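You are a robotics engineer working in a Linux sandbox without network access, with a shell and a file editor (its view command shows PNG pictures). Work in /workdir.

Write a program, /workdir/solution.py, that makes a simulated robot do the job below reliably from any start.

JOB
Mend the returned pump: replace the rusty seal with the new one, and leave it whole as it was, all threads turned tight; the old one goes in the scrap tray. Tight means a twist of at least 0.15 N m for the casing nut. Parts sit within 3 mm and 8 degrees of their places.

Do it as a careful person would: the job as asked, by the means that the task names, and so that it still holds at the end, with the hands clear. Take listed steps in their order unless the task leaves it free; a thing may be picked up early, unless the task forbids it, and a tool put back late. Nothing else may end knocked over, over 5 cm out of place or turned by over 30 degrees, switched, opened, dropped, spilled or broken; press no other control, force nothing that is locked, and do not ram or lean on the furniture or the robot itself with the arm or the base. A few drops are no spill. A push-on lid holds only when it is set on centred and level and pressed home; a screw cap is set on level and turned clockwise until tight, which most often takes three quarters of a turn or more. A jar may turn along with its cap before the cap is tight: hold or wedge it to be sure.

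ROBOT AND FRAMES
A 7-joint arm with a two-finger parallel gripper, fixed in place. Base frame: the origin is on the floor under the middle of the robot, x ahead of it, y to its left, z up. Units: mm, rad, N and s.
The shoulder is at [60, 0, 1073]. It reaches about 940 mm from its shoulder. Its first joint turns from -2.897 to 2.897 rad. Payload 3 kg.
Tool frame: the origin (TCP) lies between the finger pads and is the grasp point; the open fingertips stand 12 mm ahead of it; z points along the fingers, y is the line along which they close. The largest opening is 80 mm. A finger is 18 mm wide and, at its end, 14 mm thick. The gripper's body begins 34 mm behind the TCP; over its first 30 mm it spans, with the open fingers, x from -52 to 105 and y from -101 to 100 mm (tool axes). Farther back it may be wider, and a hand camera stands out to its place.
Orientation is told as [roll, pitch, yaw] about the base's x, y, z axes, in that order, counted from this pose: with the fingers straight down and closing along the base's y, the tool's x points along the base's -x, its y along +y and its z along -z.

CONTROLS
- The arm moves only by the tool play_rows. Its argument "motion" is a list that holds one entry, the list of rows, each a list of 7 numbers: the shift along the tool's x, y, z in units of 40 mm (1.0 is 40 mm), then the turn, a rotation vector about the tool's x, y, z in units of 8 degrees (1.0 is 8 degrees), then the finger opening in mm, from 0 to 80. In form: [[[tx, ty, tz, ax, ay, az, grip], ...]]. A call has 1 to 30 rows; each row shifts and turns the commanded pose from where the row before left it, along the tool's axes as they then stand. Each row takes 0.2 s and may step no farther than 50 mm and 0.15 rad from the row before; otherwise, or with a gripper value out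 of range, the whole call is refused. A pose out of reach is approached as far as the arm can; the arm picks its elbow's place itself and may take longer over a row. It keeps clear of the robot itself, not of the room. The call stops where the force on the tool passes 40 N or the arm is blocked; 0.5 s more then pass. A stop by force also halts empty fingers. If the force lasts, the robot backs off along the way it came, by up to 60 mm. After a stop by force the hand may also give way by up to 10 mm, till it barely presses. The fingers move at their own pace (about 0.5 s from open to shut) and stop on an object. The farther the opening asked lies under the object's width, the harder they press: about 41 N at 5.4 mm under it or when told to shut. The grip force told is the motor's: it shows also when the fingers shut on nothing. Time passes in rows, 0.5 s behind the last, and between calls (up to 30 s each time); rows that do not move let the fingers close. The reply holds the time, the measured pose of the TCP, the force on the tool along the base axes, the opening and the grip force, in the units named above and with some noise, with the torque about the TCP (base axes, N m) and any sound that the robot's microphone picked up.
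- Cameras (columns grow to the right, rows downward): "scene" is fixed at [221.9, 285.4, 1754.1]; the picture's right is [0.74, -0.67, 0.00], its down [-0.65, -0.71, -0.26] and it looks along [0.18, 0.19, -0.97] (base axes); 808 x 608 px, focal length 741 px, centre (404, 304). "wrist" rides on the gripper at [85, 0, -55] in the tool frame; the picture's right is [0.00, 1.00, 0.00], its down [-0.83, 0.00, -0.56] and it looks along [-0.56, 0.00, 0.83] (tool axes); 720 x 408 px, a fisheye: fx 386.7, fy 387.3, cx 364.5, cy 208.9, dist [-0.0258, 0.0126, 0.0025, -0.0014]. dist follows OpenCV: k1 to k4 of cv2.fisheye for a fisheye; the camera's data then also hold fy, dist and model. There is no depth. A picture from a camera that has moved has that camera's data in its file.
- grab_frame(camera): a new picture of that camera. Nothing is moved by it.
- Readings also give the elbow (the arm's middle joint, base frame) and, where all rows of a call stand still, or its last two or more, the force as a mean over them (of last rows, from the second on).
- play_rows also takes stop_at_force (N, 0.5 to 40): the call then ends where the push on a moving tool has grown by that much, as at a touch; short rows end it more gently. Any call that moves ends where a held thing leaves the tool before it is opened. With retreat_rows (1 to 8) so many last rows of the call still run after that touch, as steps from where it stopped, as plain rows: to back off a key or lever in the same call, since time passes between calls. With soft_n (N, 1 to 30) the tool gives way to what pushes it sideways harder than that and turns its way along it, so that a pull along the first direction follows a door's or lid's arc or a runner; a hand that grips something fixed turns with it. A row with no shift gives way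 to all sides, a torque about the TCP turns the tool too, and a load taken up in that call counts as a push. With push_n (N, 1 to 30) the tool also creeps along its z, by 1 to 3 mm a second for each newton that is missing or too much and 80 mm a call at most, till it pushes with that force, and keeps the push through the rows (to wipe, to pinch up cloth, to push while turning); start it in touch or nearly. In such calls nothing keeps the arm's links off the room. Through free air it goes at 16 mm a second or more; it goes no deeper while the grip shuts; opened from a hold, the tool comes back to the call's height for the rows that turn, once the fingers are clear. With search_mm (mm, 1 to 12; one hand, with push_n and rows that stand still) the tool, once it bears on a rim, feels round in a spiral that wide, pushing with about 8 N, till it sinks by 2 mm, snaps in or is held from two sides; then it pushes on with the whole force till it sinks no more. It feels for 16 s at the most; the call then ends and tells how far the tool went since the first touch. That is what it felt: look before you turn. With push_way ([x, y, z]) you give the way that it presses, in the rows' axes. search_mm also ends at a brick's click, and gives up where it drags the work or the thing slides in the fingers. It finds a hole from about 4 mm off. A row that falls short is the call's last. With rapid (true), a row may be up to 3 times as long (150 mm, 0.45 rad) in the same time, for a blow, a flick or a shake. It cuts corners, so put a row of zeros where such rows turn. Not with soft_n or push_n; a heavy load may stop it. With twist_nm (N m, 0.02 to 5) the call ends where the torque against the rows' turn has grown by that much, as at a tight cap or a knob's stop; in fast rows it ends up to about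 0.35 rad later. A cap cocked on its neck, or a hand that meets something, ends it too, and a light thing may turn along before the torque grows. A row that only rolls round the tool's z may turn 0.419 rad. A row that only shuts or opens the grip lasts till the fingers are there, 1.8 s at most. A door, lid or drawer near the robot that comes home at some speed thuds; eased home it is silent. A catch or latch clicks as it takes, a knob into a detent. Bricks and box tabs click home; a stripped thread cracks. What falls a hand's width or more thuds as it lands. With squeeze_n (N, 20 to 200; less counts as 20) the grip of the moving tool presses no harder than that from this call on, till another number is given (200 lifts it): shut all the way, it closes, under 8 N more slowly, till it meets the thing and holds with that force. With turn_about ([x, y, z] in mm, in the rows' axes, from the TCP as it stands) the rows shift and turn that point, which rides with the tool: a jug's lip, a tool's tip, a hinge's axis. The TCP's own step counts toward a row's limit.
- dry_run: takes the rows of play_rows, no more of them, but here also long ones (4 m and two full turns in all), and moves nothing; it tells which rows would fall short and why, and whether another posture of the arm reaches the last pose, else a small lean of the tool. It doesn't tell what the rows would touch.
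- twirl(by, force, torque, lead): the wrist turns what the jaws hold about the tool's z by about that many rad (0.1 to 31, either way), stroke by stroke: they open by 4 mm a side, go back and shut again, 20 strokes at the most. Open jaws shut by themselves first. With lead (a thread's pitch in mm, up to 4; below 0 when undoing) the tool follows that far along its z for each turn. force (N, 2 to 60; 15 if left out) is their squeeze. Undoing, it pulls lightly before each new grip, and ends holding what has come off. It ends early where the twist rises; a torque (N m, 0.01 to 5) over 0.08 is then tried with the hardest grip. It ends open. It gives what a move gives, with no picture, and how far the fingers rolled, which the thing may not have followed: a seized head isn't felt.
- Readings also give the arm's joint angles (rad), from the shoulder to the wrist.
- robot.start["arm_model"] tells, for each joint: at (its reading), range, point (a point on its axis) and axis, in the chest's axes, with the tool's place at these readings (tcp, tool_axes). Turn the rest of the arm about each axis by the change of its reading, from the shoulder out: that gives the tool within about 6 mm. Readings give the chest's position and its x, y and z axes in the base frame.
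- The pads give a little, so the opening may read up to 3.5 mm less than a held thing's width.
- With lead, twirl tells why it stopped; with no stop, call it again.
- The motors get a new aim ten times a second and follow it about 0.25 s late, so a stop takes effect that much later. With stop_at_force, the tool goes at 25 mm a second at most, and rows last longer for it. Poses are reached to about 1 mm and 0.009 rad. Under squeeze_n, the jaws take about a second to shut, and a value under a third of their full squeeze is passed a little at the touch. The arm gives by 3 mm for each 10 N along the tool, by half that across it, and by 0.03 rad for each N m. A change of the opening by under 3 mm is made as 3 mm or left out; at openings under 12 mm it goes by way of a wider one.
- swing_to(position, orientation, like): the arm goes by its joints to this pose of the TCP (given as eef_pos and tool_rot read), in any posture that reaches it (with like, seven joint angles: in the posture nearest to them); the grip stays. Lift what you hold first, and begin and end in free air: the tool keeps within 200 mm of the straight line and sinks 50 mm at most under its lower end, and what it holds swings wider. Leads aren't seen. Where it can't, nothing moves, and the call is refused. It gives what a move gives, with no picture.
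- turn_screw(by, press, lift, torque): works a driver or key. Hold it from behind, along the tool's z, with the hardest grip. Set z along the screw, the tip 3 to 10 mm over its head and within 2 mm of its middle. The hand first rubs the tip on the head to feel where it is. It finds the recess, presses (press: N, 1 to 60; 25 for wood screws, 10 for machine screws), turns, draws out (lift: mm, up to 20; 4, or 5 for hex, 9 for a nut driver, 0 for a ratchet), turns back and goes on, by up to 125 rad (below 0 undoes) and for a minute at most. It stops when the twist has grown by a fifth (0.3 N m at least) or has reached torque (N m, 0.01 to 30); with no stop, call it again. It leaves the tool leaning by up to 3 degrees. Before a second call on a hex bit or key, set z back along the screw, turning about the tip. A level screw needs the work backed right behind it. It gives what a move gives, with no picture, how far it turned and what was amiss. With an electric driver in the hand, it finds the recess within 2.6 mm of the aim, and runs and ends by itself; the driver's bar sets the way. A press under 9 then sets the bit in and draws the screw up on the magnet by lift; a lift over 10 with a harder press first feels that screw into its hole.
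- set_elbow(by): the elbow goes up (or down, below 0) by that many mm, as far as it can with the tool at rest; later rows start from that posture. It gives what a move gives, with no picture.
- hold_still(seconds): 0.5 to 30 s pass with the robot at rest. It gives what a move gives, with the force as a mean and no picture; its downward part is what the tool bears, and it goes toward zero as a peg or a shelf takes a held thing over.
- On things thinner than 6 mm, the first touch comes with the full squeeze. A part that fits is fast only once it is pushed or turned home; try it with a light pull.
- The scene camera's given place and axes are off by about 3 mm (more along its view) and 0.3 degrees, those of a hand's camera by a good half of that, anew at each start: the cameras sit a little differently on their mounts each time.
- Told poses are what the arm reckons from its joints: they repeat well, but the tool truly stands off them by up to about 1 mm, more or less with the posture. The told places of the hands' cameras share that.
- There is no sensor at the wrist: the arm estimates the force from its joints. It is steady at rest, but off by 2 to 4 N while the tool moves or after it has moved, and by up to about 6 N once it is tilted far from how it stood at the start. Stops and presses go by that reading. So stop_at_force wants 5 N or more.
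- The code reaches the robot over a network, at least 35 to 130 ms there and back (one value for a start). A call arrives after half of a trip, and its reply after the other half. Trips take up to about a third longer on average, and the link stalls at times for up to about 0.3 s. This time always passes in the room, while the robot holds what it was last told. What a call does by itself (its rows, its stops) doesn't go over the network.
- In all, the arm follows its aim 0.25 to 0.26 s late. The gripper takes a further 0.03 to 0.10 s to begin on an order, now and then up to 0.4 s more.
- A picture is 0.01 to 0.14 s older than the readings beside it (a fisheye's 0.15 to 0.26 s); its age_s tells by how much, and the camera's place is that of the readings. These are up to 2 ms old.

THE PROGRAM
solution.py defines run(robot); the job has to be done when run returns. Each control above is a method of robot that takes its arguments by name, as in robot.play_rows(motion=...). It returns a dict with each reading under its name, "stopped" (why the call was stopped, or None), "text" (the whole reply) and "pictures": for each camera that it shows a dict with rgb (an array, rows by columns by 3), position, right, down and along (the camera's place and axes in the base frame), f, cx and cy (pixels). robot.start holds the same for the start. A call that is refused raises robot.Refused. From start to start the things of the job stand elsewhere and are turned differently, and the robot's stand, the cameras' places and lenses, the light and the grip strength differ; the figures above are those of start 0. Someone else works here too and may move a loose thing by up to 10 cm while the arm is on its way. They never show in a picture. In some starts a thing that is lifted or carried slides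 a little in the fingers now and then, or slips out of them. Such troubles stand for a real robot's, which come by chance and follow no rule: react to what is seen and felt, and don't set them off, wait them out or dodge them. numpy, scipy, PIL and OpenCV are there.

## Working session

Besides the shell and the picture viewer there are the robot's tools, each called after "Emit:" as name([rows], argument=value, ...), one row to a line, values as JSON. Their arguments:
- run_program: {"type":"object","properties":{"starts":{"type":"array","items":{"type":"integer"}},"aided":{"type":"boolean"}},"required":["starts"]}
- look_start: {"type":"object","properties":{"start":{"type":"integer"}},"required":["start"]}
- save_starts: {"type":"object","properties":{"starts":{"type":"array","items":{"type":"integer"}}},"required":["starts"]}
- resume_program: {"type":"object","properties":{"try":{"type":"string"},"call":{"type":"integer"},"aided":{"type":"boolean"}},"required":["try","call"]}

Start 0 reads:
t: 0.0
eef_pos: [400.6, 90.8, 1114.0]
tool_rot: [0.002, -0.002, -0.002]
force: [-0.3, -0.1, 0.2]
moment: [-0.02, -0.03, 0.01]
grip_width: 80.0
grip_force: 0.0
joint angles: [0.239, -0.648, 0.017, 2.567, 0.014, 1.22, 0.251]
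elbow: [-62.0, -28.0, 1375.2]
chest position: [-0.0, 0.1, 1072.9]
chest axes: [[1.0, 0.0, 0.0], [0.0, 1.0, 0.0], [0.0, 0.0, 1.0]]
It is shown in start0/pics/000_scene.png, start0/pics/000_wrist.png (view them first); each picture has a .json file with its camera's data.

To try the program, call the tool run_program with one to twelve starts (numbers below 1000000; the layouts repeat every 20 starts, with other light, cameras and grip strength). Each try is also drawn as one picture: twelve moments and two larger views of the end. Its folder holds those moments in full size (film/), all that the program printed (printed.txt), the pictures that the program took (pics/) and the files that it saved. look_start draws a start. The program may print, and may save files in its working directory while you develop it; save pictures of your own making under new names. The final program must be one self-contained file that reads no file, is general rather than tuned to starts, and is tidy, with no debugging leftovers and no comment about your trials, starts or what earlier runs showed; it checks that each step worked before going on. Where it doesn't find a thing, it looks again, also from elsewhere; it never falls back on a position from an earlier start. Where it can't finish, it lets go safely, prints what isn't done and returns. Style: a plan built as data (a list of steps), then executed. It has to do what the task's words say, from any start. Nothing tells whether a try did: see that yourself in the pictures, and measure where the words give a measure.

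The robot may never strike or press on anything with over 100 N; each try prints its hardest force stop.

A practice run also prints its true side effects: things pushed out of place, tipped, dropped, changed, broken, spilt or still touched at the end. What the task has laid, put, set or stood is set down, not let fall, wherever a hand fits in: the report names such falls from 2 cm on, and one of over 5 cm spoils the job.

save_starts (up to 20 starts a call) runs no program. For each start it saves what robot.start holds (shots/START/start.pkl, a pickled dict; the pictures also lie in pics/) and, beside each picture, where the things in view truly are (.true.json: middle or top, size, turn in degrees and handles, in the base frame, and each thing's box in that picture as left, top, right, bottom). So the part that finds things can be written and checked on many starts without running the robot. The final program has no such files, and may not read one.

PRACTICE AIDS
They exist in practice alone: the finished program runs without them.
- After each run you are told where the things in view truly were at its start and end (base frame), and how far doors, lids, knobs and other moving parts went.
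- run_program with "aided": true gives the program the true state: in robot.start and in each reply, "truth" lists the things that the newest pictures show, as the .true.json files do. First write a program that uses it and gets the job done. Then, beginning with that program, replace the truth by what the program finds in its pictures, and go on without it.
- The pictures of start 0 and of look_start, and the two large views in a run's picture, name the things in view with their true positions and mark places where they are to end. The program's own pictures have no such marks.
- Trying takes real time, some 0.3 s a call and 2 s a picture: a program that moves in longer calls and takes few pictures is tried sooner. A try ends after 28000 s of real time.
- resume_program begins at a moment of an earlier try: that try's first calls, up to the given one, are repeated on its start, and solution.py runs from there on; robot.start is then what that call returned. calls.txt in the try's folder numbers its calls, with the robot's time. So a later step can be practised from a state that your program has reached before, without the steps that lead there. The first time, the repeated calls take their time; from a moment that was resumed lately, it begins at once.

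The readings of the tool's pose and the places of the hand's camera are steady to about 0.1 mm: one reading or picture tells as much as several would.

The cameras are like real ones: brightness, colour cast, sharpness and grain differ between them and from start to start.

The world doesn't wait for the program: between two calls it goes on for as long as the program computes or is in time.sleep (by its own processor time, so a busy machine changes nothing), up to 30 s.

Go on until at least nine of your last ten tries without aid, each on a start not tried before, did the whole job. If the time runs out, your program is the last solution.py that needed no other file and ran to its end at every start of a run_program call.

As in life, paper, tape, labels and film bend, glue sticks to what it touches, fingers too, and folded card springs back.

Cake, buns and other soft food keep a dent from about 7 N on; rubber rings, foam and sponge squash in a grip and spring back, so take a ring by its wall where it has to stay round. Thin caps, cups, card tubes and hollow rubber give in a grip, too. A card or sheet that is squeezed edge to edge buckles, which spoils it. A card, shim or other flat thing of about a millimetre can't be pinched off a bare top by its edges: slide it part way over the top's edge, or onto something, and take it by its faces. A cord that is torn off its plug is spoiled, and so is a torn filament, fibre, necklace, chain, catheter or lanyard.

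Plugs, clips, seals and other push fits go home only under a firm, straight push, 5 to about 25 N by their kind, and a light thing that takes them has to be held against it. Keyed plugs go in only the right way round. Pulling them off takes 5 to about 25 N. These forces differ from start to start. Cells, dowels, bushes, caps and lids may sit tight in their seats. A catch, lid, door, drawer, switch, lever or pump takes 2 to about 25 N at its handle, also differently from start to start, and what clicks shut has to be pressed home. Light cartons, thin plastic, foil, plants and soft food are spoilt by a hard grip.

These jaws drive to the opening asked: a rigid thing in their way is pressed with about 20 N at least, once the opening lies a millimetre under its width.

```bash
cd /workdir; ls -laR . | head -50; cat start0/pics/*.json
```

```text
.:
total 16
drwxr-xr-x  4 agent agent 4096 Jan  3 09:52 .
drwxr-xr-x 22 root  root  4096 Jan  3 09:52 ..
drwxr-xr-x  2 agent agent 4096 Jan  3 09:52 pics
drwxr-xr-x  3 agent agent 4096 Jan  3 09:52 start0

./pics:
total 8
drwxr-xr-x 2 agent agent 4096 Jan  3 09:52 .
drwxr-xr-x 4 agent agent 4096 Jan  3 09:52 ..

./start0:
total 12
drwxr-xr-x 3 agent agent 4096 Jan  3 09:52 .
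drwxr-xr-x 4 agent agent 4096 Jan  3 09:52 ..
drwxr-xr-x 2 agent agent 4096 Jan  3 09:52 pics

./start0/pics:
total 1024
drwxr-xr-x 2 agent agent   4096 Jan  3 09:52 .
drwxr-xr-x 3 agent agent   4096 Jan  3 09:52 ..
-rw-r--r-- 1 agent agent    193 Jan  1  1970 000_scene.json
-rw-r--r-- 1 agent agent 649363 Jan  1  1970 000_scene.png
-rw-r--r-- 1 agent agent    267 Jan  1  1970 000_wrist.json
-rw-r--r-- 1 agent agent 379223 Jan  1  1970 000_wrist.png
{"position": [221.9, 285.4, 1754.1], "right": [0.7393, -0.6734, 0.0], "down": [-0.65, -0.7136, -0.2611], "along": [0.1758, 0.193, -0.9653], "f": 740.6, "cx": 404.0, "cy": 304.0, "age_s": 0.028}{"position": [316.1, 90.1, 1168.5], "right": [0.0021, 1.0, 0.0002], "down": [0.826, -0.0019, 0.5636], "along": [0.5636, -0.001, -0.826], "f": 386.7, "cx": 364.5, "cy": 208.9, "fy": 387.3, "dist": [-0.0258, 0.0126, 0.0025, -0.0014], "model": "fisheye", "age_s": 0.219}
```

View /workdir/start0/pics/000_scene.png

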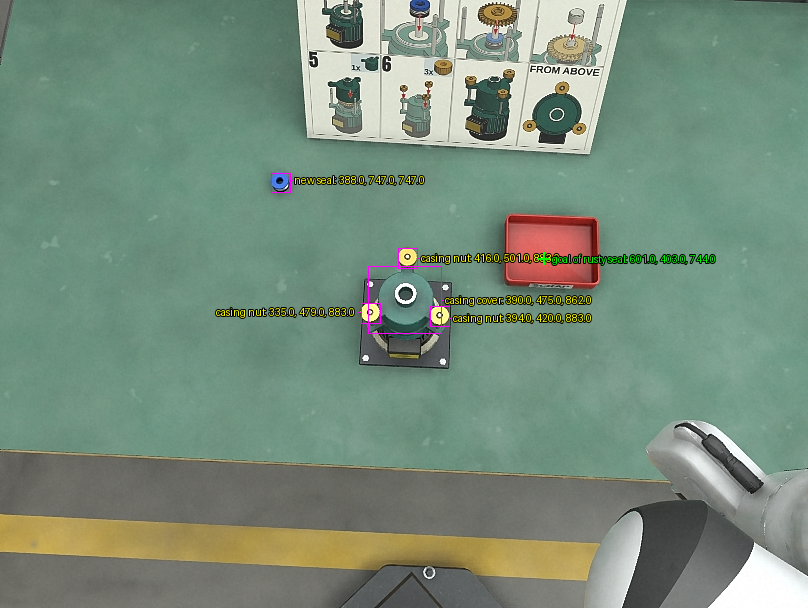

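View /workdir/start0/pics/000_wrist.png

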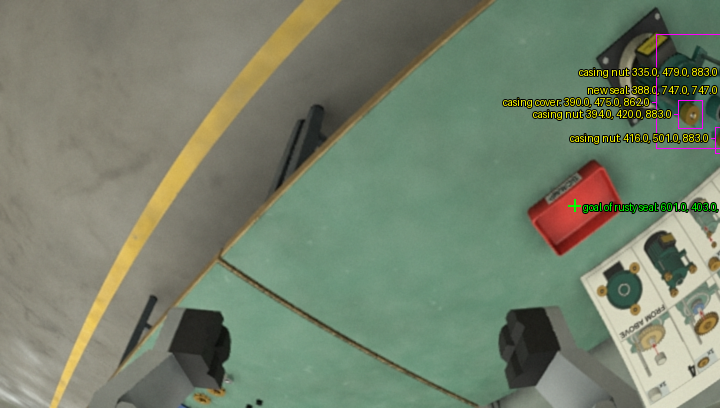

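Emit:
save_starts(starts=[0,1,2,3,4,5,6,7,8,9,10,11,12,13,14,15,16,17,18,19])

```text
shots/0: start.pkl, pics/000_scene.true.json, pics/000_wrist.true.json
shots/1: start.pkl, pics/000_scene.true.json, pics/000_wrist.true.json
shots/2: start.pkl, pics/000_scene.true.json, pics/000_wrist.true.json
shots/3: start.pkl, pics/000_scene.true.json, pics/000_wrist.true.json
shots/4: start.pkl, pics/000_scene.true.json, pics/000_wrist.true.json
shots/5: start.pkl, pics/000_scene.true.json, pics/000_wrist.true.json
shots/6: start.pkl, pics/000_scene.true.json, pics/000_wrist.true.json
shots/7: start.pkl, pics/000_scene.true.json, pics/000_wrist.true.json
shots/8: start.pkl, pics/000_scene.true.json, pics/000_wrist.true.json
shots/9: start.pkl, pics/000_scene.true.json, pics/000_wrist.true.json
shots/10: start.pkl, pics/000_scene.true.json, pics/000_wrist.true.json
shots/11: start.pkl, pics/000_scene.true.json, pics/000_wrist.true.json
shots/12: start.pkl, pics/000_scene.true.json, pics/000_wrist.true.json
shots/13: start.pkl, pics/000_scene.true.json, pics/000_wrist.true.json
shots/14: start.pkl, pics/000_scene.true.json, pics/000_wrist.true.json
shots/15: start.pkl, pics/000_scene.true.json, pics/000_wrist.true.json
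shots/16: start.pkl, pics/000_scene.true.json, pics/000_wrist.true.json
shots/17: start.pkl, pics/000_scene.true.json, pics/000_wrist.true.json
shots/18: start.pkl, pics/000_scene.true.json, pics/000_wrist.true.json
shots/19: start.pkl, pics/000_scene.true.json, pics/000_wrist.true.json
```

```bash
cd /workdir; ls -R shots | head -40; nproc; free -g; python3 -c "import cv2, scipy, numpy, sys; print(cv2.__version__, scipy.__version__, numpy.__version__, sys.version)"; pip list 2>/dev/null
```

```text
shots:
0
1
10
11
12
13
14
15
16
17
18
19
2
3
4
5
6
7
8
9

shots/0:
pics
start.pkl

shots/0/pics:
000_scene.json
000_scene.png
000_scene.true.json
000_wrist.json
000_wrist.png
000_wrist.true.json

shots/1:
pics
start.pkl

shots/1/pics:
000_scene.json
2
               total        used        free      shared  buff/cache   available
Mem:               3           0           3           0           0           3
Swap:              0           0           0
4.12.0 1.16.1 2.3.5 3.13.15 (main, Aug  5 2026, 12:25:43) [GCC 15.3.0]
```

```bash
cd /workdir; cat shots/0/pics/000_scene.true.json; echo; cat shots/0/pics/000_wrist.true.json; echo; python3 -c "
import pickle
s=pickle.load(open('shots/0/start.pkl','rb'))
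for k,v in s.items():
    if k=='pictures':
        for c,p in v.items(): print(c,{a:(b.shape if a=='rgb' else b) for a,b in p.items()})
    else: print(k,v)
"
python3 -c "
from PIL import Image
for part in range(2):
    W=Image.new('RGB',(4*505,3*380))
    for i in range(10):
        im=Image.open(f'shots/{i+10*part}/pics/000_scene.png').resize((505,380))
        W.paste(im,((i%4)*505,(i//4)*380))
    W.save(f'/tmp/m{part}.png')
"
```

```text
{"time_s": 0.0, "things": [{"name": "new seal", "centre": [388.0, 747.0, 747.0], "size": [25.0, 25.0, 14.0], "yaw": 158.0, "tilt": 0, "foot_top_z": [740.0, 754.0], "box": [271, 173, 290, 192]}, {"name": "casing cover", "centre": [390.0, 475.0, 862.0], "size": [101.0, 91.0, 64.0], "yaw": -45.0, "tilt": 0, "foot_top_z": [830.0, 894.0], "box": [368, 266, 441, 333]}, {"name": "casing nut", "centre": [416.0, 501.0, 883.0], "size": [22.0, 22.0, 14.0], "yaw": -45.0, "tilt": 0, "foot_top_z": [876.0, 890.0], "box": [398, 248, 417, 268]}, {"name": "casing nut", "centre": [335.0, 479.0, 883.0], "size": [22.0, 22.0, 14.0], "yaw": -45.0, "tilt": 0, "foot_top_z": [876.0, 890.0], "box": [361, 303, 380, 323]}, {"name": "casing nut", "centre": [394.0, 420.0, 883.0], "size": [22.0, 22.0, 14.0], "yaw": -45.0, "tilt": 0, "foot_top_z": [876.0, 890.0], "box": [430, 306, 449, 326]}, {"name": "scrap", "top": [601.0, 403.0, 744.0], "size": [124.0, 94.0], "yaw": -45.0}]}
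{"time_s": 0.0, "things": [{"name": "new seal", "centre": [388.0, 747.0, 747.0], "size": [25.0, 25.0, 14.0], "yaw": 158.0, "tilt": 0, "foot_top_z": [740.0, 754.0], "box": [743, 91, 760, 113]}, {"name": "casing cover", "centre": [390.0, 475.0, 862.0], "size": [101.0, 91.0, 64.0], "yaw": -45.0, "tilt": 0, "foot_top_z": [830.0, 894.0], "box": [656, 34, 743, 148]}, {"name": "casing nut", "centre": [416.0, 501.0, 883.0], "size": [22.0, 22.0, 14.0], "yaw": -45.0, "tilt": 0, "foot_top_z": [876.0, 890.0], "box": [715, 127, 735, 153]}, {"name": "casing nut", "centre": [335.0, 479.0, 883.0], "size": [22.0, 22.0, 14.0], "yaw": -45.0, "tilt": 0, "foot_top_z": [876.0, 890.0], "box": [722, 55, 747, 87]}, {"name": "casing nut", "centre": [394.0, 420.0, 883.0], "size": [22.0, 22.0, 14.0], "yaw": -45.0, "tilt": 0, "foot_top_z": [876.0, 890.0], "box": [678, 100, 702, 128]}, {"name": "scrap", "top": [601.0, 403.0, 744.0], "size": [124.0, 94.0], "yaw": -45.0}]}
stopped None
text t: 0.0
eef_pos: [400.6, 90.8, 1114.0]
tool_rot: [0.002, -0.002, -0.002]
force: [-0.3, -0.1, 0.2]
moment: [-0.02, -0.03, 0.01]
grip_width: 80.0
grip_force: 0.0
joint angles: [0.239, -0.648, 0.017, 2.567, 0.014, 1.22, 0.251]
elbow: [-62.0, -28.0, 1375.2]
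chest position: [-0.0, 0.1, 1072.9]
chest axes: [[1.0, 0.0, 0.0], [0.0, 1.0, 0.0], [0.0, 0.0, 1.0]]
t 0.0
eef_pos [400.6, 90.8, 1114.0]
tool_rot [0.002, -0.002, -0.002]
force [-0.3, -0.1, 0.2]
moment [-0.02, -0.03, 0.01]
grip_width 80.0
grip_force 0.0
joint angles [0.239, -0.648, 0.017, 2.567, 0.014, 1.22, 0.251]
elbow [-62.0, -28.0, 1375.2]
chest position [-0.0, 0.1, 1072.9]
chest axes [[1.0, 0.0, 0.0], [0.0, 1.0, 0.0], [0.0, 0.0, 1.0]]
scene {'position': array([ 221.9,  285.4, 1754.1]), 'right': array([ 0.7393, -0.6734,  0.    ]), 'down': array([-0.65  , -0.7136, -0.2611]), 'along': array([ 0.1758,  0.193 , -0.9653]), 'f': 740.6, 'cx': 404.0, 'cy': 304.0, 'age_s': 0.028, 'rgb': (608, 808, 3)}
wrist {'position': array([ 316.1,   90.1, 1168.5]), 'right': array([2.1e-03, 1.0e+00, 2.0e-04]), 'down': array([ 0.826 , -0.0019,  0.5636]), 'along': array([ 0.5636, -0.001 , -0.826 ]), 'f': 386.7, 'cx': 364.5, 'cy': 208.9, 'fy': 387.3, 'dist': array([-0.0258,  0.0126,  0.0025, -0.0014]), 'model': 'fisheye', 'age_s': 0.219, 'rgb': (408, 720, 3)}
arm_model {'at': [0.23841, -0.64717, 0.01833, 2.56703, 0.01326, 1.22016, 0.2508], 'range': [[-2.86234, 2.86234], [-1.72788, 1.72788], [-2.86234, 2.86234], [0.10472, 3.03687], [-2.86234, 2.86234], [-0.57596, 3.12414], [-3.64774, 2.07694]], 'point': [[60.0, 0.0, 0.0], [60.0, 0.0, 0.0], [-125.1, -45.0, 252.1], [-61.5, -28.0, 301.8], [315.3, 68.8, 248.0], [315.3, 68.8, 248.0], [400.7, 90.7, 141.1]], 'axis': [[0.0, 0.0, 1.0], [-0.2361, 0.9717, 0.0], [-0.5858, -0.1424, 0.7978], [-0.2503, 0.9681, -0.011], [0.9107, 0.2316, -0.3421], [-0.2459, 0.9693, 0.0014], [0.001, 0.0017, -1.0]], 'slides': [False, False, False, False, False, False, False], 'tcp': [400.8, 90.8, 41.1], 'tool_axes': [[-1.0, 0.0023, -0.001], [0.0023, 1.0, 0.0017], [0.001, 0.0017, -1.0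]]}
```

View /tmp/m0.png

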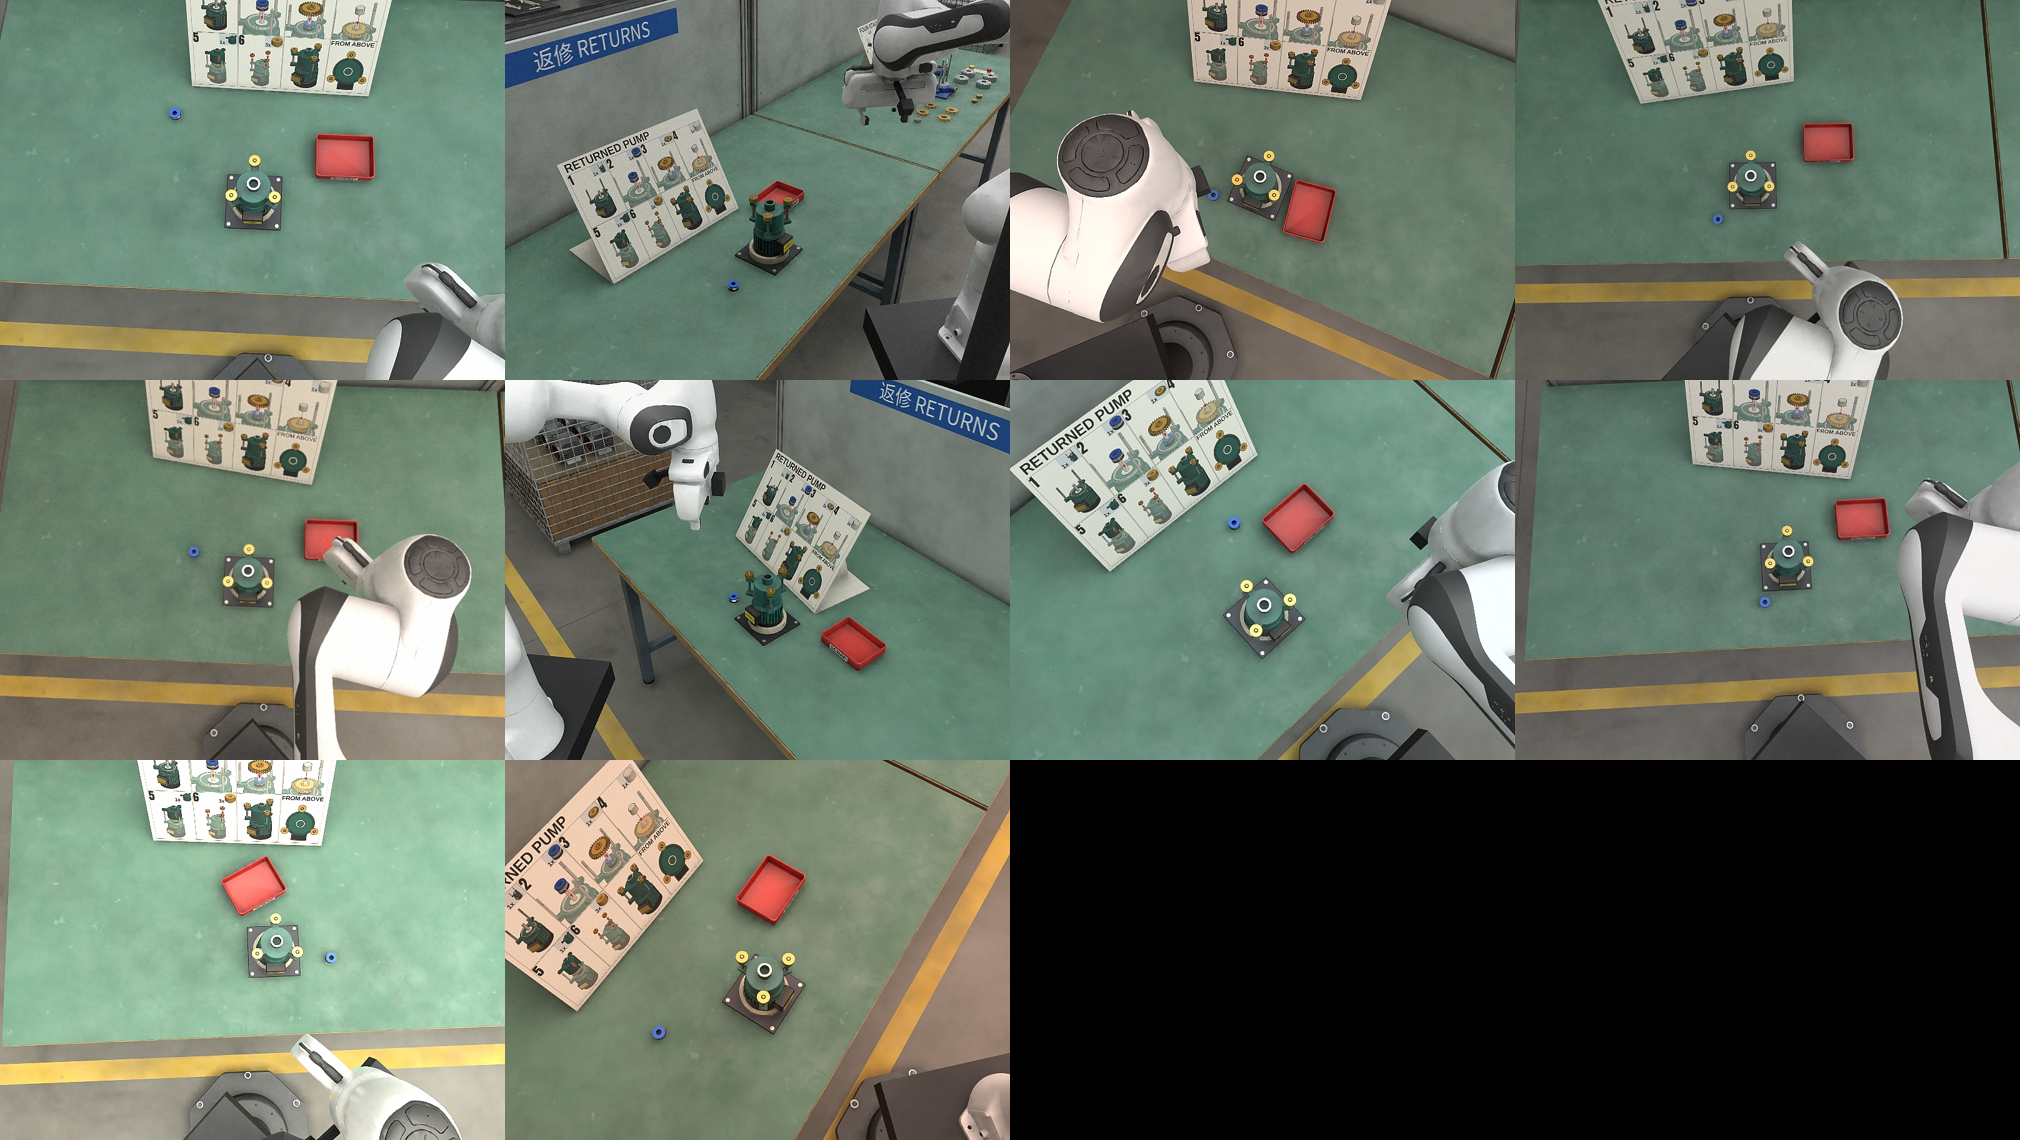

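View /tmp/m1.png

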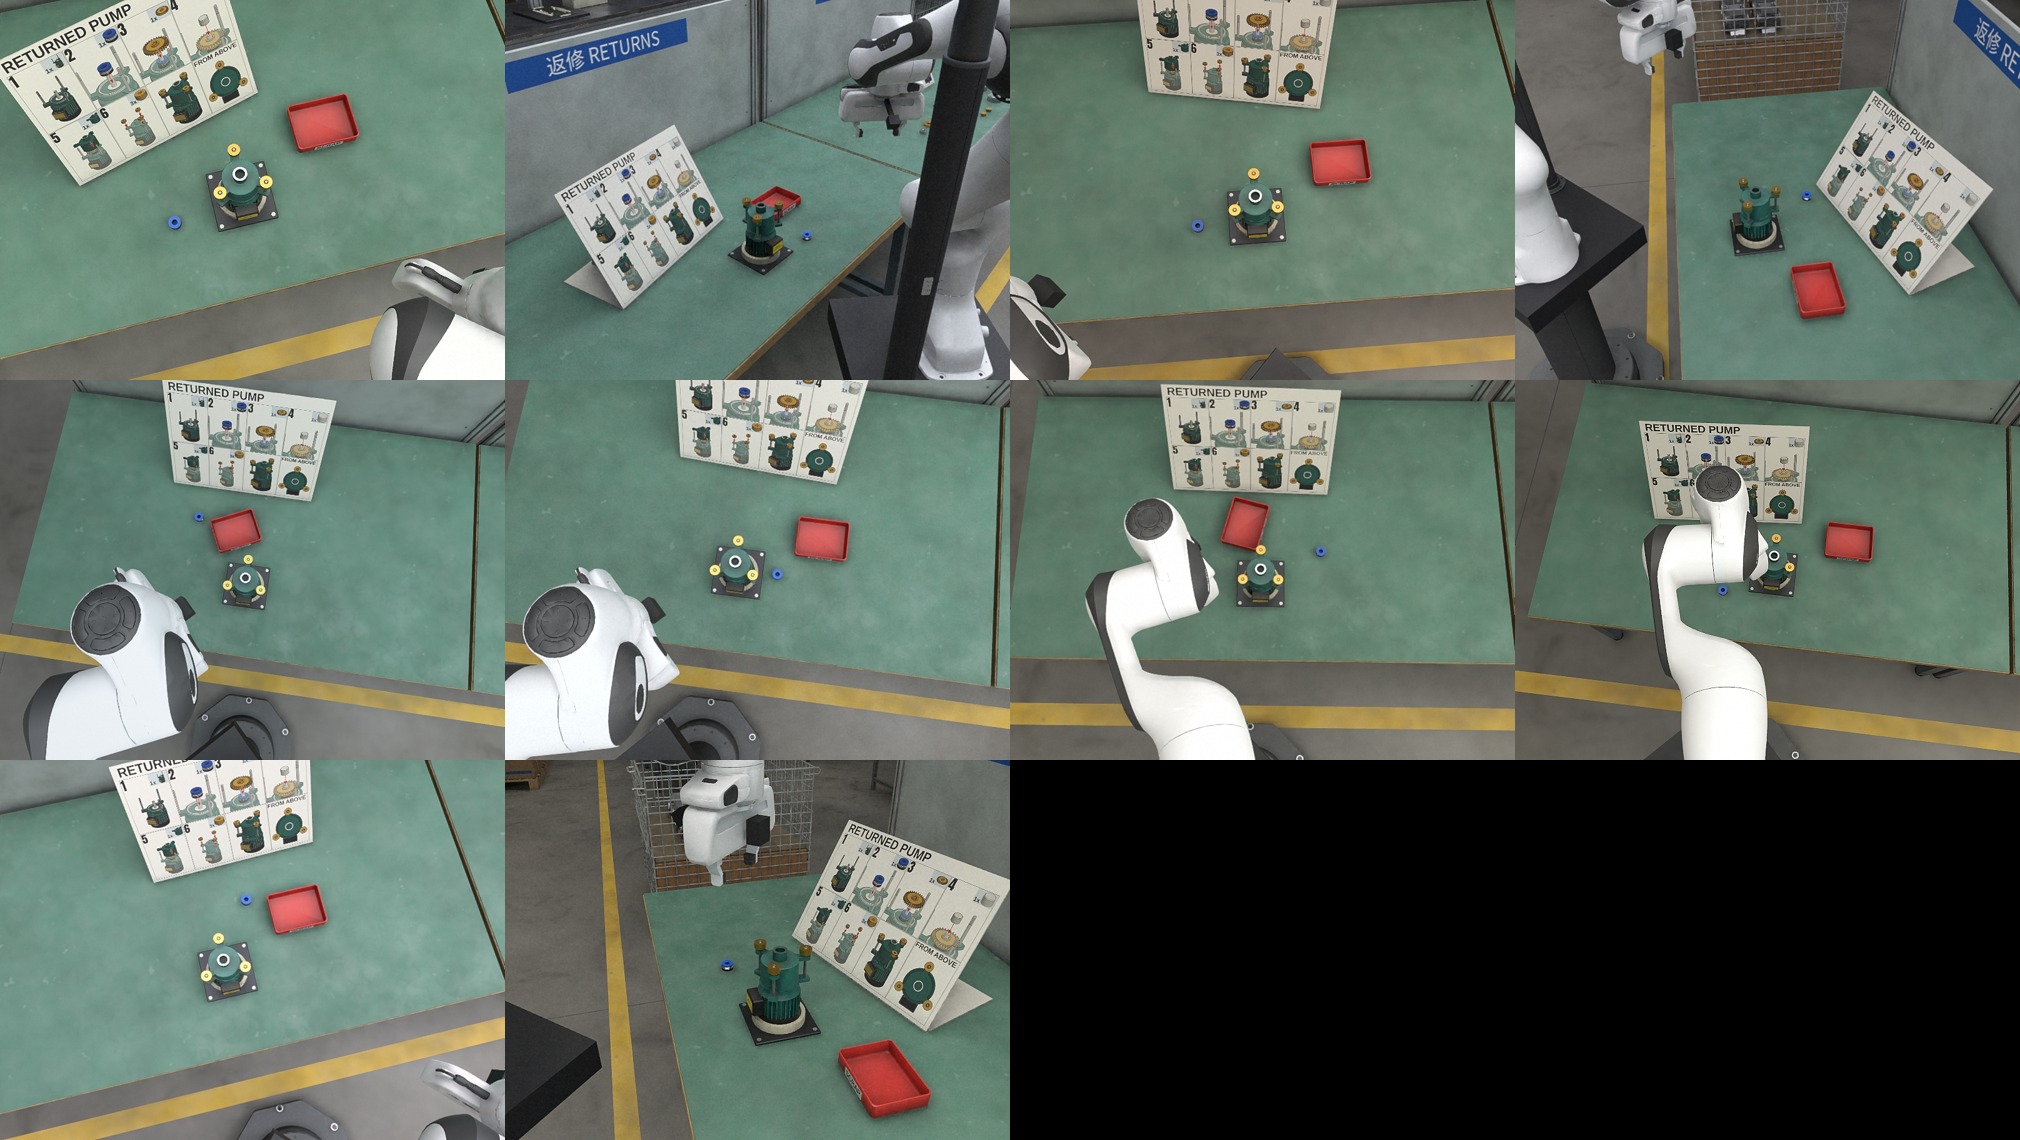

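```bash
cd /workdir; python3 -c "
import json,pickle,numpy as np
for i in range(20):
    t=json.load(open(f'shots/{i}/pics/000_scene.true.json'))['things']
    s=pickle.load(open(f'shots/{i}/start.pkl','rb'))
    print(i,'eef',s['eef_pos'],s['tool_rot'],'chest',s['chest position'],'sh',s['arm_model']['point'][0], 'cam',s['pictures']['scene']['position'],s['pictures']['scene']['f'], s['pictures']['scene']['rgb'].shape, s['pictures']['wrist']['rgb'].shape,s['pictures']['wrist'].get('model'),s['pictures']['wrist']['f'])
    print('   ',' | '.join(f\"{x['name'].split()[-1]} {[int(v) for v in x.get('centre',x.get('top'))]} {x['yaw']:.0f}\" + (f\" {x['size']}\" if x['name'] in ('casing cover','scrap') else '') for x in t))
"
python3 -c "
from PIL import Image
a=Image.open('shots/10/pics/000_scene.png').crop((0,0,430,310)).resize((1720,1240),Image.LANCZOS); a.save('/tmp/a.png')
"
```

```text
0 eef [400.6, 90.8, 1114.0] [0.002, -0.002, -0.002] chest [-0.0, 0.1, 1072.9] sh [60.0, 0.0, 0.0] cam [ 221.9  285.4 1754.1] 740.6 (608, 808, 3) (408, 720, 3) fisheye 386.7
    seal [388, 747, 747] 158 | cover [390, 475, 862] -45 [101.0, 91.0, 64.0] | nut [416, 501, 883] -45 | nut [335, 479, 883] -45 | nut [394, 420, 883] -45 | scrap [601, 403, 744] -45 [124.0, 94.0]
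1 eef [387.8, 136.4, 1090.6] [-0.002, -0.002, 0.002] chest [-0.3, -0.1, 1073.0] sh [60.0, 0.0, 0.0] cam [-631.8  573.9 1577.6] 835.2 (608, 808, 3) (408, 720, 3) fisheye 386.7
    seal [269, 499, 747] 99 | cover [390, 404, 862] -45 [101.0, 91.0, 64.0] | nut [416, 430, 883] -45 | nut [335, 409, 883] -45 | nut [394, 350, 883] -45 | scrap [601, 333, 744] -45 [124.0, 94.0] | pump [382, 396, 818] -45 | tray [601, 333, 754] -45
2 eef [384.4, 364.1, 1147.5] [0.0, 0.0, 0.0] chest [-0.1, 0.3, 1073.2] sh [60.0, 0.0, 0.0] cam [ 472.6  244.5 1739.1] 668.9 (608, 808, 3) (408, 720, 3) fisheye 386.7
    seal [411, 421, 747] 11 | cover [531, 404, 862] -45 [101.0, 91.0, 64.0] | nut [557, 430, 883] -45 | nut [477, 409, 883] -45 | nut [536, 350, 883] -45 | scrap [608, 299, 744] -127 [124.0, 94.0] | pump [523, 396, 818] -45
3 eef [389.6, 130.1, 1068.7] [0.0, 0.0, 0.002] chest [-0.2, -0.1, 1073.0] sh [60.0, 0.0, 0.0] cam [ 362.2  263.  1797.4] 645.9 (608, 808, 3) (408, 720, 3) fisheye 386.7
    seal [326, 398, 747] 131 | cover [461, 404, 862] -45 [101.0, 91.0, 64.0] | nut [486, 430, 883] -45 | nut [406, 409, 883] -45 | nut [465, 350, 883] -45 | scrap [672, 333, 744] -45 [124.0, 94.0] | pump [452, 396, 818] -45
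4 eef [475.4, 270.3, 1080.0] [0.0, 0.0, 0.0] chest [-0.1, 0.1, 1073.0] sh [60.0, 0.0, 0.0] cam [ 277.2  335.9 1793.7] 685.6 (608, 808, 3) (408, 720, 3) fisheye 386.7
    seal [332, 614, 747] -94 | cover [390, 475, 862] -45 [101.0, 91.0, 64.0] | nut [416, 501, 883] -45 | nut [335, 479, 883] -45 | nut [394, 420, 883] -45 | scrap [601, 403, 744] -45 [124.0, 94.0] | pump [382, 467, 818] -45 | tray [601, 403, 754] -45
5 eef [392.3, 312.1, 1127.0] [0.0, 0.0, 0.002] chest [-0.1, 0.2, 1073.0] sh [60.0, 0.0, 0.0] cam [ 621.7 -574.3 1699. ] 835.2 (608, 808, 3) (408, 720, 3) fisheye 386.7
    seal [423, 470, 747] 40 | cover [531, 404, 862] -45 [101.0, 91.0, 64.0] | nut [557, 430, 883] -45 | nut [477, 408, 883] -45 | nut [536, 350, 883] -45 | scrap [742, 332, 744] -45 [124.0, 94.0] | pump [523, 396, 818] -45
6 eef [402.6, -243.2, 1065.5] [0.002, 0.0, -0.002] chest [-0.0, 0.0, 1073.1] sh [60.0, 0.0, 0.0] cam [ 436.4   59.9 1759.1] 777.1 (608, 808, 3) (408, 720, 3) fisheye 386.7
    seal [748, -130, 747] 151 | cover [561, -40, 862] -90 [101.0, 91.0, 64.0] | nut [598, -40, 883] -90 | nut [526, 2, 883] -90 | nut [526, -82, 883] -90 | scrap [660, -240, 744] -90 [124.0, 94.0] | pump [550, -40, 818] -90 | tray [660, -240, 754] -90
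7 eef [494.9, 244.4, 1148.7] [0.002, 0.0, 0.0] chest [-0.1, 0.1, 1073.0] sh [60.0, 0.0, 0.0] cam [ 180.4  342.9 1787.7] 674.0 (608, 808, 3) (408, 720, 3) fisheye 386.7
    seal [278, 444, 747] 109 | cover [390, 475, 862] -45 [101.0, 91.0, 64.0] | nut [416, 501, 883] -45 | nut [335, 479, 883] -45 | nut [394, 420, 883] -45 | scrap [601, 403, 744] -45 [124.0, 94.0] | pump [382, 467, 818] -45 | tray [601, 403, 754] -45
8 eef [358.6, 126.6, 1125.4] [0.001, 0.0, 0.002] chest [-0.1, 0.0, 1072.9] sh [60.0, 0.0, 0.0] cam [ 348.8  297.  1768.9] 685.3 (608, 808, 3) (408, 720, 3) fisheye 386.7
    seal [569, 249, 747] -62 | cover [496, 369, 862] -45 [101.0, 91.0, 64.0] | nut [522, 395, 883] -45 | nut [441, 373, 883] -45 | nut [500, 314, 883] -45 | scrap [572, 503, 744] -18 [124.0, 94.0] | pump [488, 361, 818] -45
9 eef [0.7, 518.0, 1152.0] [0.002, 0.002, 0.0] chest [0.1, 0.1, 1073.1] sh [60.0, 0.0, 0.0] cam [ 100.4  464.9 1779. ] 835.2 (608, 808, 3) (408, 720, 3) fisheye 386.7
    seal [345, 616, 747] -43 | cover [390, 404, 862] -45 [101.0, 91.0, 64.0] | nut [416, 430, 883] -45 | nut [335, 409, 883] -45 | nut [394, 350, 883] -45 | scrap [601, 333, 744] -45 [124.0, 94.0]
10 eef [501.0, 52.3, 1047.5] [0.0, 0.002, 0.002] chest [0.2, -0.2, 1072.9] sh [60.0, 0.0, 0.0] cam [ 337.   270.6 1769. ] 835.2 (608, 808, 3) (408, 720, 3) fisheye 386.7
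    seal [441, 515, 747] -131 | cover [567, 440, 862] -45 [101.0, 91.0, 64.0] | nut [592, 466, 883] -45 | nut [512, 444, 883] -45 | nut [571, 385, 883] -45 | scrap [778, 368, 744] -45 [124.0, 94.0]
11 eef [417.4, 64.2, 1048.8] [0.0, 0.0, 0.0] chest [0.1, 0.1, 1073.0] sh [60.0, 0.0, 0.0] cam [-732.5  458.1 1599.9] 835.2 (608, 808, 3) (408, 720, 3) fisheye 386.7
    seal [405, 229, 747] -159 | cover [355, 369, 862] -45 [101.0, 91.0, 64.0] | nut [380, 395, 883] -45 | nut [300, 373, 883] -45 | nut [359, 314, 883] -45 | scrap [566, 297, 744] -45 [124.0, 94.0] | pump [346, 361, 818] -45 | tray [566, 297, 754] -45
12 eef [-18.6, 484.6, 1109.4] [0.0, 0.0, 0.0] chest [-0.0, -0.1, 1072.9] sh [60.0, 0.0, 0.0] cam [ 147.3  245.1 1752.9] 744.0 (608, 808, 3) (408, 720, 3) fisheye 386.7
    seal [244, 513, 747] -158 | cover [354, 440, 862] -45 [101.0, 91.0, 64.0] | nut [380, 465, 883] -45 | nut [300, 444, 883] -45 | nut [359, 385, 883] -45 | scrap [566, 368, 744] -45 [124.0, 94.0]
13 eef [128.5, 396.1, 1120.6] [0.001, 0.0, 0.002] chest [0.1, -0.2, 1073.0] sh [60.0, 0.0, 0.0] cam [ 970.2 -355.2 1709.5] 835.2 (608, 808, 3) (408, 720, 3) fisheye 386.7
    seal [444, 552, 747] 53 | cover [425, 369, 862] -45 [101.0, 91.0, 64.0] | nut [451, 395, 883] -45 | nut [371, 373, 883] -45 | nut [429, 314, 883] -45 | scrap [636, 297, 744] -45 [124.0, 94.0] | pump [417, 361, 818] -45
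14 eef [243.2, 480.9, 1122.6] [0.0, 0.002, -0.002] chest [-0.0, 0.1, 1073.1] sh [60.0, 0.0, 0.0] cam [ 346.1  391.1 1747.5] 560.8 (608, 808, 3) (408, 720, 3) fisheye 386.7
    seal [427, 752, 747] -132 | cover [425, 510, 862] -45 [101.0, 91.0, 64.0] | nut [451, 536, 883] -45 | nut [371, 515, 883] -45 | nut [429, 456, 883] -45 | scrap [488, 650, 744] -20 [124.0, 94.0] | pump [417, 502, 818] -45
15 eef [319.3, 365.8, 1089.3] [0.0, 0.0, 0.0] chest [0.1, 0.0, 1073.1] sh [60.0, 0.0, 0.0] cam [ 464.9  235.4 1771.4] 652.7 (608, 808, 3) (408, 720, 3) fisheye 386.7
    seal [597, 331, 747] -11 | cover [531, 404, 862] -45 [101.0, 91.0, 64.0] | nut [557, 430, 883] -45 | nut [477, 409, 883] -45 | nut [536, 350, 883] -45 | scrap [742, 333, 744] -45 [124.0, 94.0] | pump [523, 396, 818] -45
16 eef [304.1, 469.9, 1090.4] [0.0, 0.0, -0.004] chest [0.1, 0.0, 1073.0] sh [60.0, 0.0, 0.0] cam [ 239.3  173.1 2077.3] 835.2 (608, 808, 3) (408, 720, 3) fisheye 386.7
    seal [626, 346, 747] -123 | cover [461, 404, 862] -45 [101.0, 91.0, 64.0] | nut [486, 430, 883] -45 | nut [406, 408, 883] -45 | nut [465, 350, 883] -45 | scrap [535, 539, 744] 30 [124.0, 94.0] | pump [453, 396, 818] -45 | tray [535, 539, 754] 30
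17 eef [346.6, 411.0, 1127.7] [0.0, 0.0, 0.002] chest [0.2, -0.1, 1073.0] sh [60.0, 0.0, 0.0] cam [ 186.    85.7 2129. ] 835.2 (608, 808, 3) (408, 720, 3) fisheye 386.7
    seal [312, 441, 747] -79 | cover [461, 404, 862] -45 [101.0, 91.0, 64.0] | nut [486, 430, 883] -45 | nut [406, 408, 883] -45 | nut [465, 350, 883] -45 | scrap [672, 332, 744] -45 [124.0, 94.0] | pump [453, 396, 818] -45 | leaflet [509, 669, 873] -40
18 eef [406.1, 25.5, 1071.3] [0.0, 0.0, 0.002] chest [0.0, -0.2, 1073.2] sh [60.0, 0.0, 0.0] cam [ 299.8  356.5 1782. ] 690.7 (608, 808, 3) (408, 720, 3) fisheye 386.7
    seal [594, 559, 747] -13 | cover [425, 510, 862] -45 [101.0, 91.0, 64.0] | nut [451, 536, 883] -45 | nut [371, 515, 883] -45 | nut [429, 456, 883] -45 | scrap [636, 439, 744] -45 [124.0, 94.0]
19 eef [359.7, 381.6, 1054.0] [-0.002, 0.0, 0.002] chest [0.0, 0.1, 1073.0] sh [60.0, 0.0, 0.0] cam [ 753.  -244.3 1344.8] 809.1 (608, 808, 3) (408, 720, 3) fisheye 386.7
    seal [238, 534, 747] 18 | cover [425, 439, 862] -45 [101.0, 91.0, 64.0] | nut [451, 465, 883] -45 | nut [371, 444, 883] -45 | nut [430, 385, 883] -45 | scrap [636, 368, 744] -45 [124.0, 94.0] | pump [417, 431, 818] -45 | tray [636, 368, 754] -45 | leaflet [532, 711, 873] -29
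```

View /tmp/a.png

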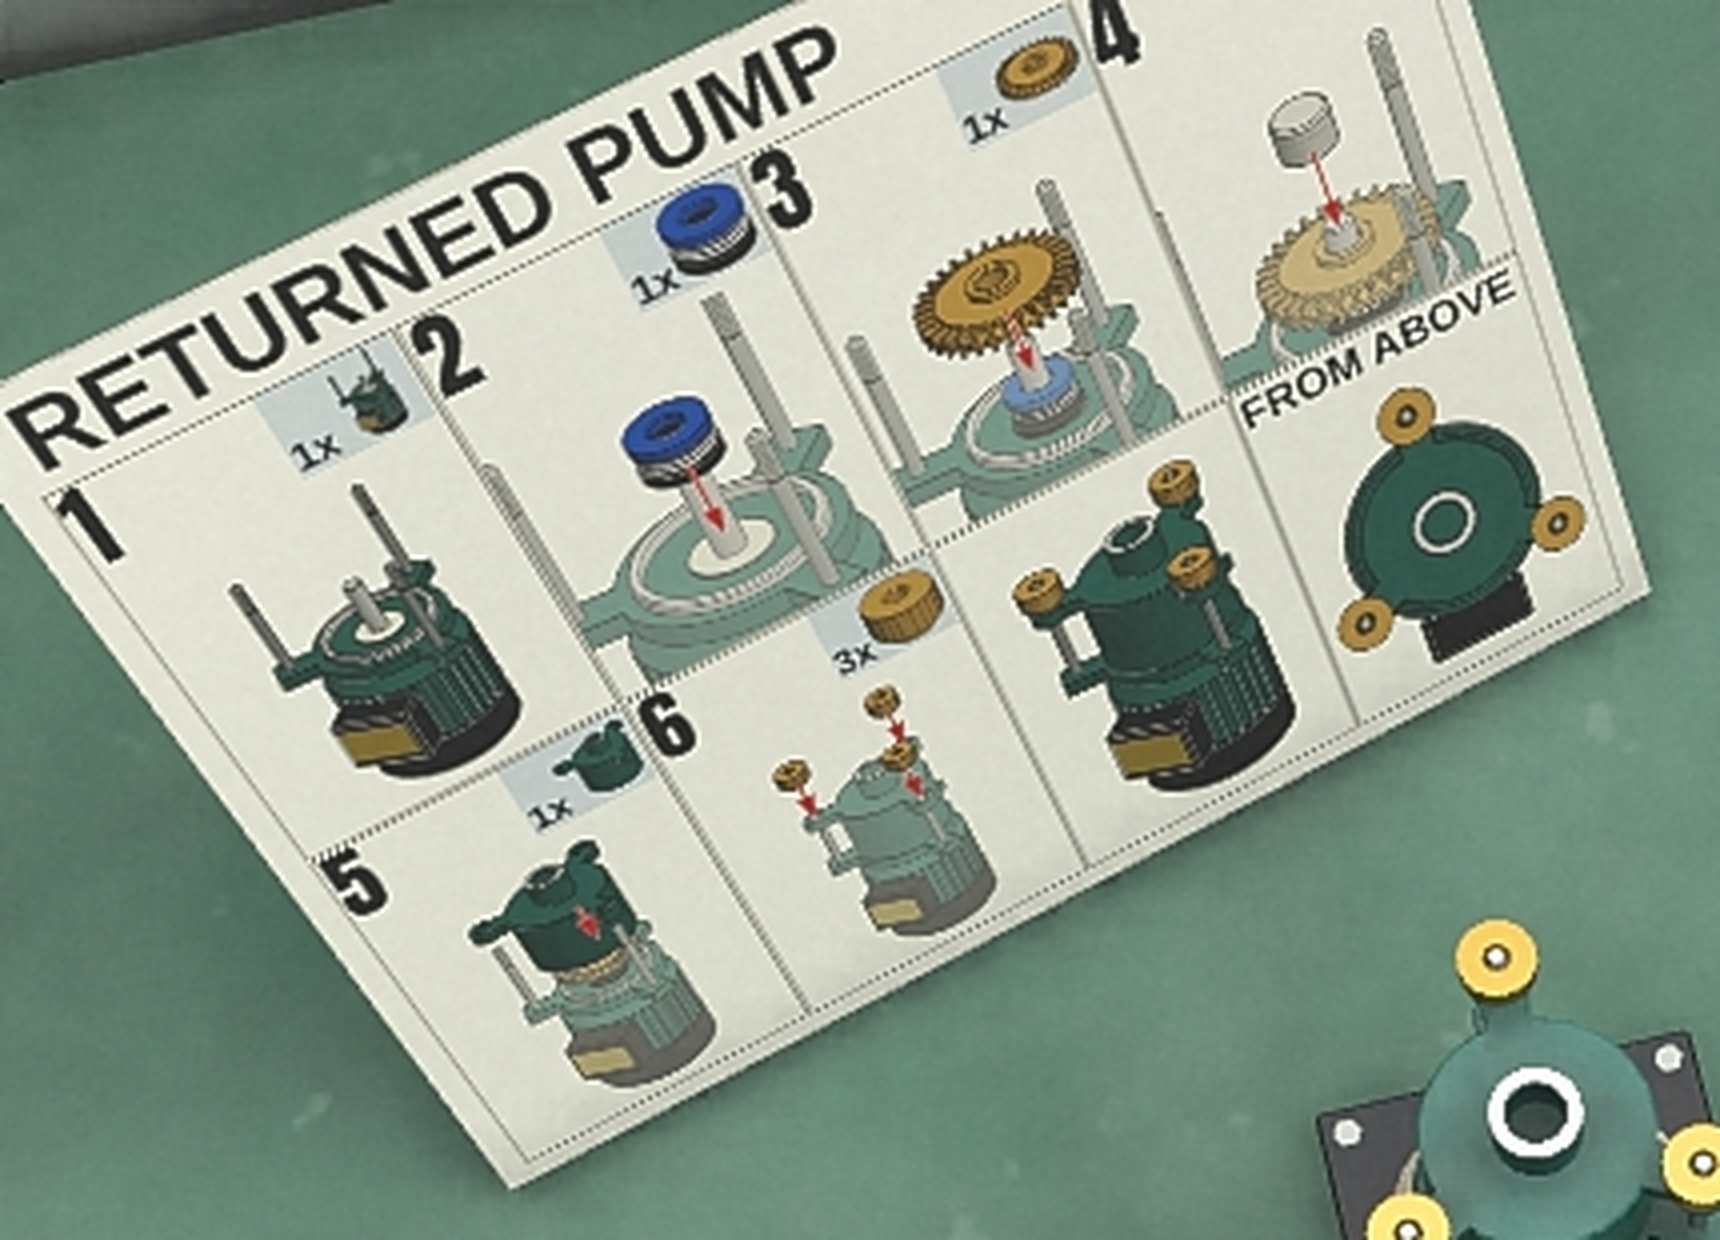

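```bash
mkdir -p /workdir/dev && cd /workdir && cat > dev/lib.py <<'EOF'
import numpy as np, cv2, pickle, time
from scipy.spatial.transform import Rotation as Rot
DOWN = np.diag([-1.0, 1.0, -1.0])
def rot_of(rpy): return Rot.from_euler('xyz', rpy).as_matrix() @ DOWN
def rpy_of(R): return Rot.from_matrix(R @ DOWN).as_euler('xyz')
def down(yaw, tilt=0.0):
    return rot_of([0,0,yaw]) @ Rot.from_euler('y', tilt).as_matrix()
class Arm:
    def __init__(s, robot):
        s.r = robot; s.last = robot.start; s.grip = 80.0; s.n=0
        s.truth = robot.start.get('truth')
    @property
    def p(s): return np.array(s.last['eef_pos'], float)
    @property
    def R(s): return rot_of(s.last['tool_rot'])
    def call(s, name, **kw):
        t0=time.time()
        r = getattr(s.r, name)(**kw)
        if 'eef_pos' in r: s.last = r
        if r.get('truth'): s.truth = r['truth']
        s.n+=1
        print('#',s.n,name,{k:v for k,v in kw.items() if k!='motion'}, 'rows', len(kw['motion'][0]) if 'motion' in kw else '', '%.1fs'%(time.time()-t0), list(r.get('pictures',{}) or {}))
        print('    ', ' | '.join(l for l in r['text'].split('\n') if not l.startswith(('chest','elbow'))))
        return r
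    def rows(s, p, R, grip, step=45.0, turn=0.14, p0=None, R0=None):
        p0 = s.p if p0 is None else p0; R0 = s.R if R0 is None else R0
        rv = Rot.from_matrix(R0.T @ R).as_rotvec(); d = np.asarray(p, float) - p0
        n = int(max(1, np.ceil(np.linalg.norm(d)/step), np.ceil(np.linalg.norm(rv)/turn)))
        out = []
        for i in range(n):
            Ri = R0 @ Rot.from_rotvec(rv*i/n).as_matrix()
            out.append([*(Ri.T @ d / n / 40.0), *(rv / n / np.radians(8)), grip])
        return [[float(v) for v in r] for r in out]
    def move(s, p, R=None, grip=None, step=45.0, **kw):
        R = s.R if R is None else R
        if grip is not None: s.grip = grip
        rows = s.rows(p, R, s.grip, step)
        for i in range(0, len(rows), 30):
            r = s.call('play_rows', motion=[rows[i:i+30]], **kw)
            if r['stopped']: break
        print('     err', np.round(s.p-np.asarray(p),2), np.round(Rot.from_matrix(R.T@s.R).as_rotvec(),4))
        return r
    def jaws(s, grip, n=1, **kw):
        s.grip = grip
        return s.call('play_rows', motion=[[[0,0,0,0,0,0,grip]]*n], **kw)
    def snap(s, name, cam='wrist'):
        r = s.call('grab_frame', camera=cam)
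        pic = r['pictures'][cam]
        cv2.imwrite(name+'.png', pic['rgb'][:,:,::-1])
        pickle.dump(dict(pic=pic, p=s.p, R=s.R, truth=r.get('truth'), grip=s.last['grip_width']), open(name+'.pkl','wb'))
        return pic
    def view(s, target, dist, yaw, tilt=0.0):
        R = down(yaw, tilt)
        cam = np.array([85,0,-55.]); al = np.array([-0.5636,0,0.826])
        return np.asarray(target,float) - R @ (cam + al*dist), R
def things(truth, name):
    if isinstance(truth, dict): truth = truth['things']
    return [t for t in truth if t['name']==name]
EOF
cat > dev/e1.py <<'EOF'
def run(robot):
    a = Arm(robot)
    print(robot.start.keys()); print(robot.start['truth'])
    print([m for m in dir(robot) if not m.startswith('_')])
    nuts = np.array([t['centre'] for t in things(a.truth,'casing nut')])
    c = nuts.mean(0); print(c)
    seal = np.array(things(a.truth,'new seal')[0]['centre'])
    yaw = np.arctan2(c[1], c[0]-60)
    a.move(*a.view(c, 330, yaw)); a.snap('far')
    a.move(*a.view(c, 170, yaw)); a.snap('near0')
    a.move(*a.view(c, 170, yaw+1.5)); a.snap('near1')
    a.move(*a.view(c, 170, yaw, 0.55)); a.snap('top')
    a.move(*a.view(c+[100,200,0], 300, yaw, -0.2)); a.snap('leaflet')
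    a.snap('scene','scene')
EOF
cat dev/lib.py dev/e1.py > solution.py
```

```text
(no output)
```

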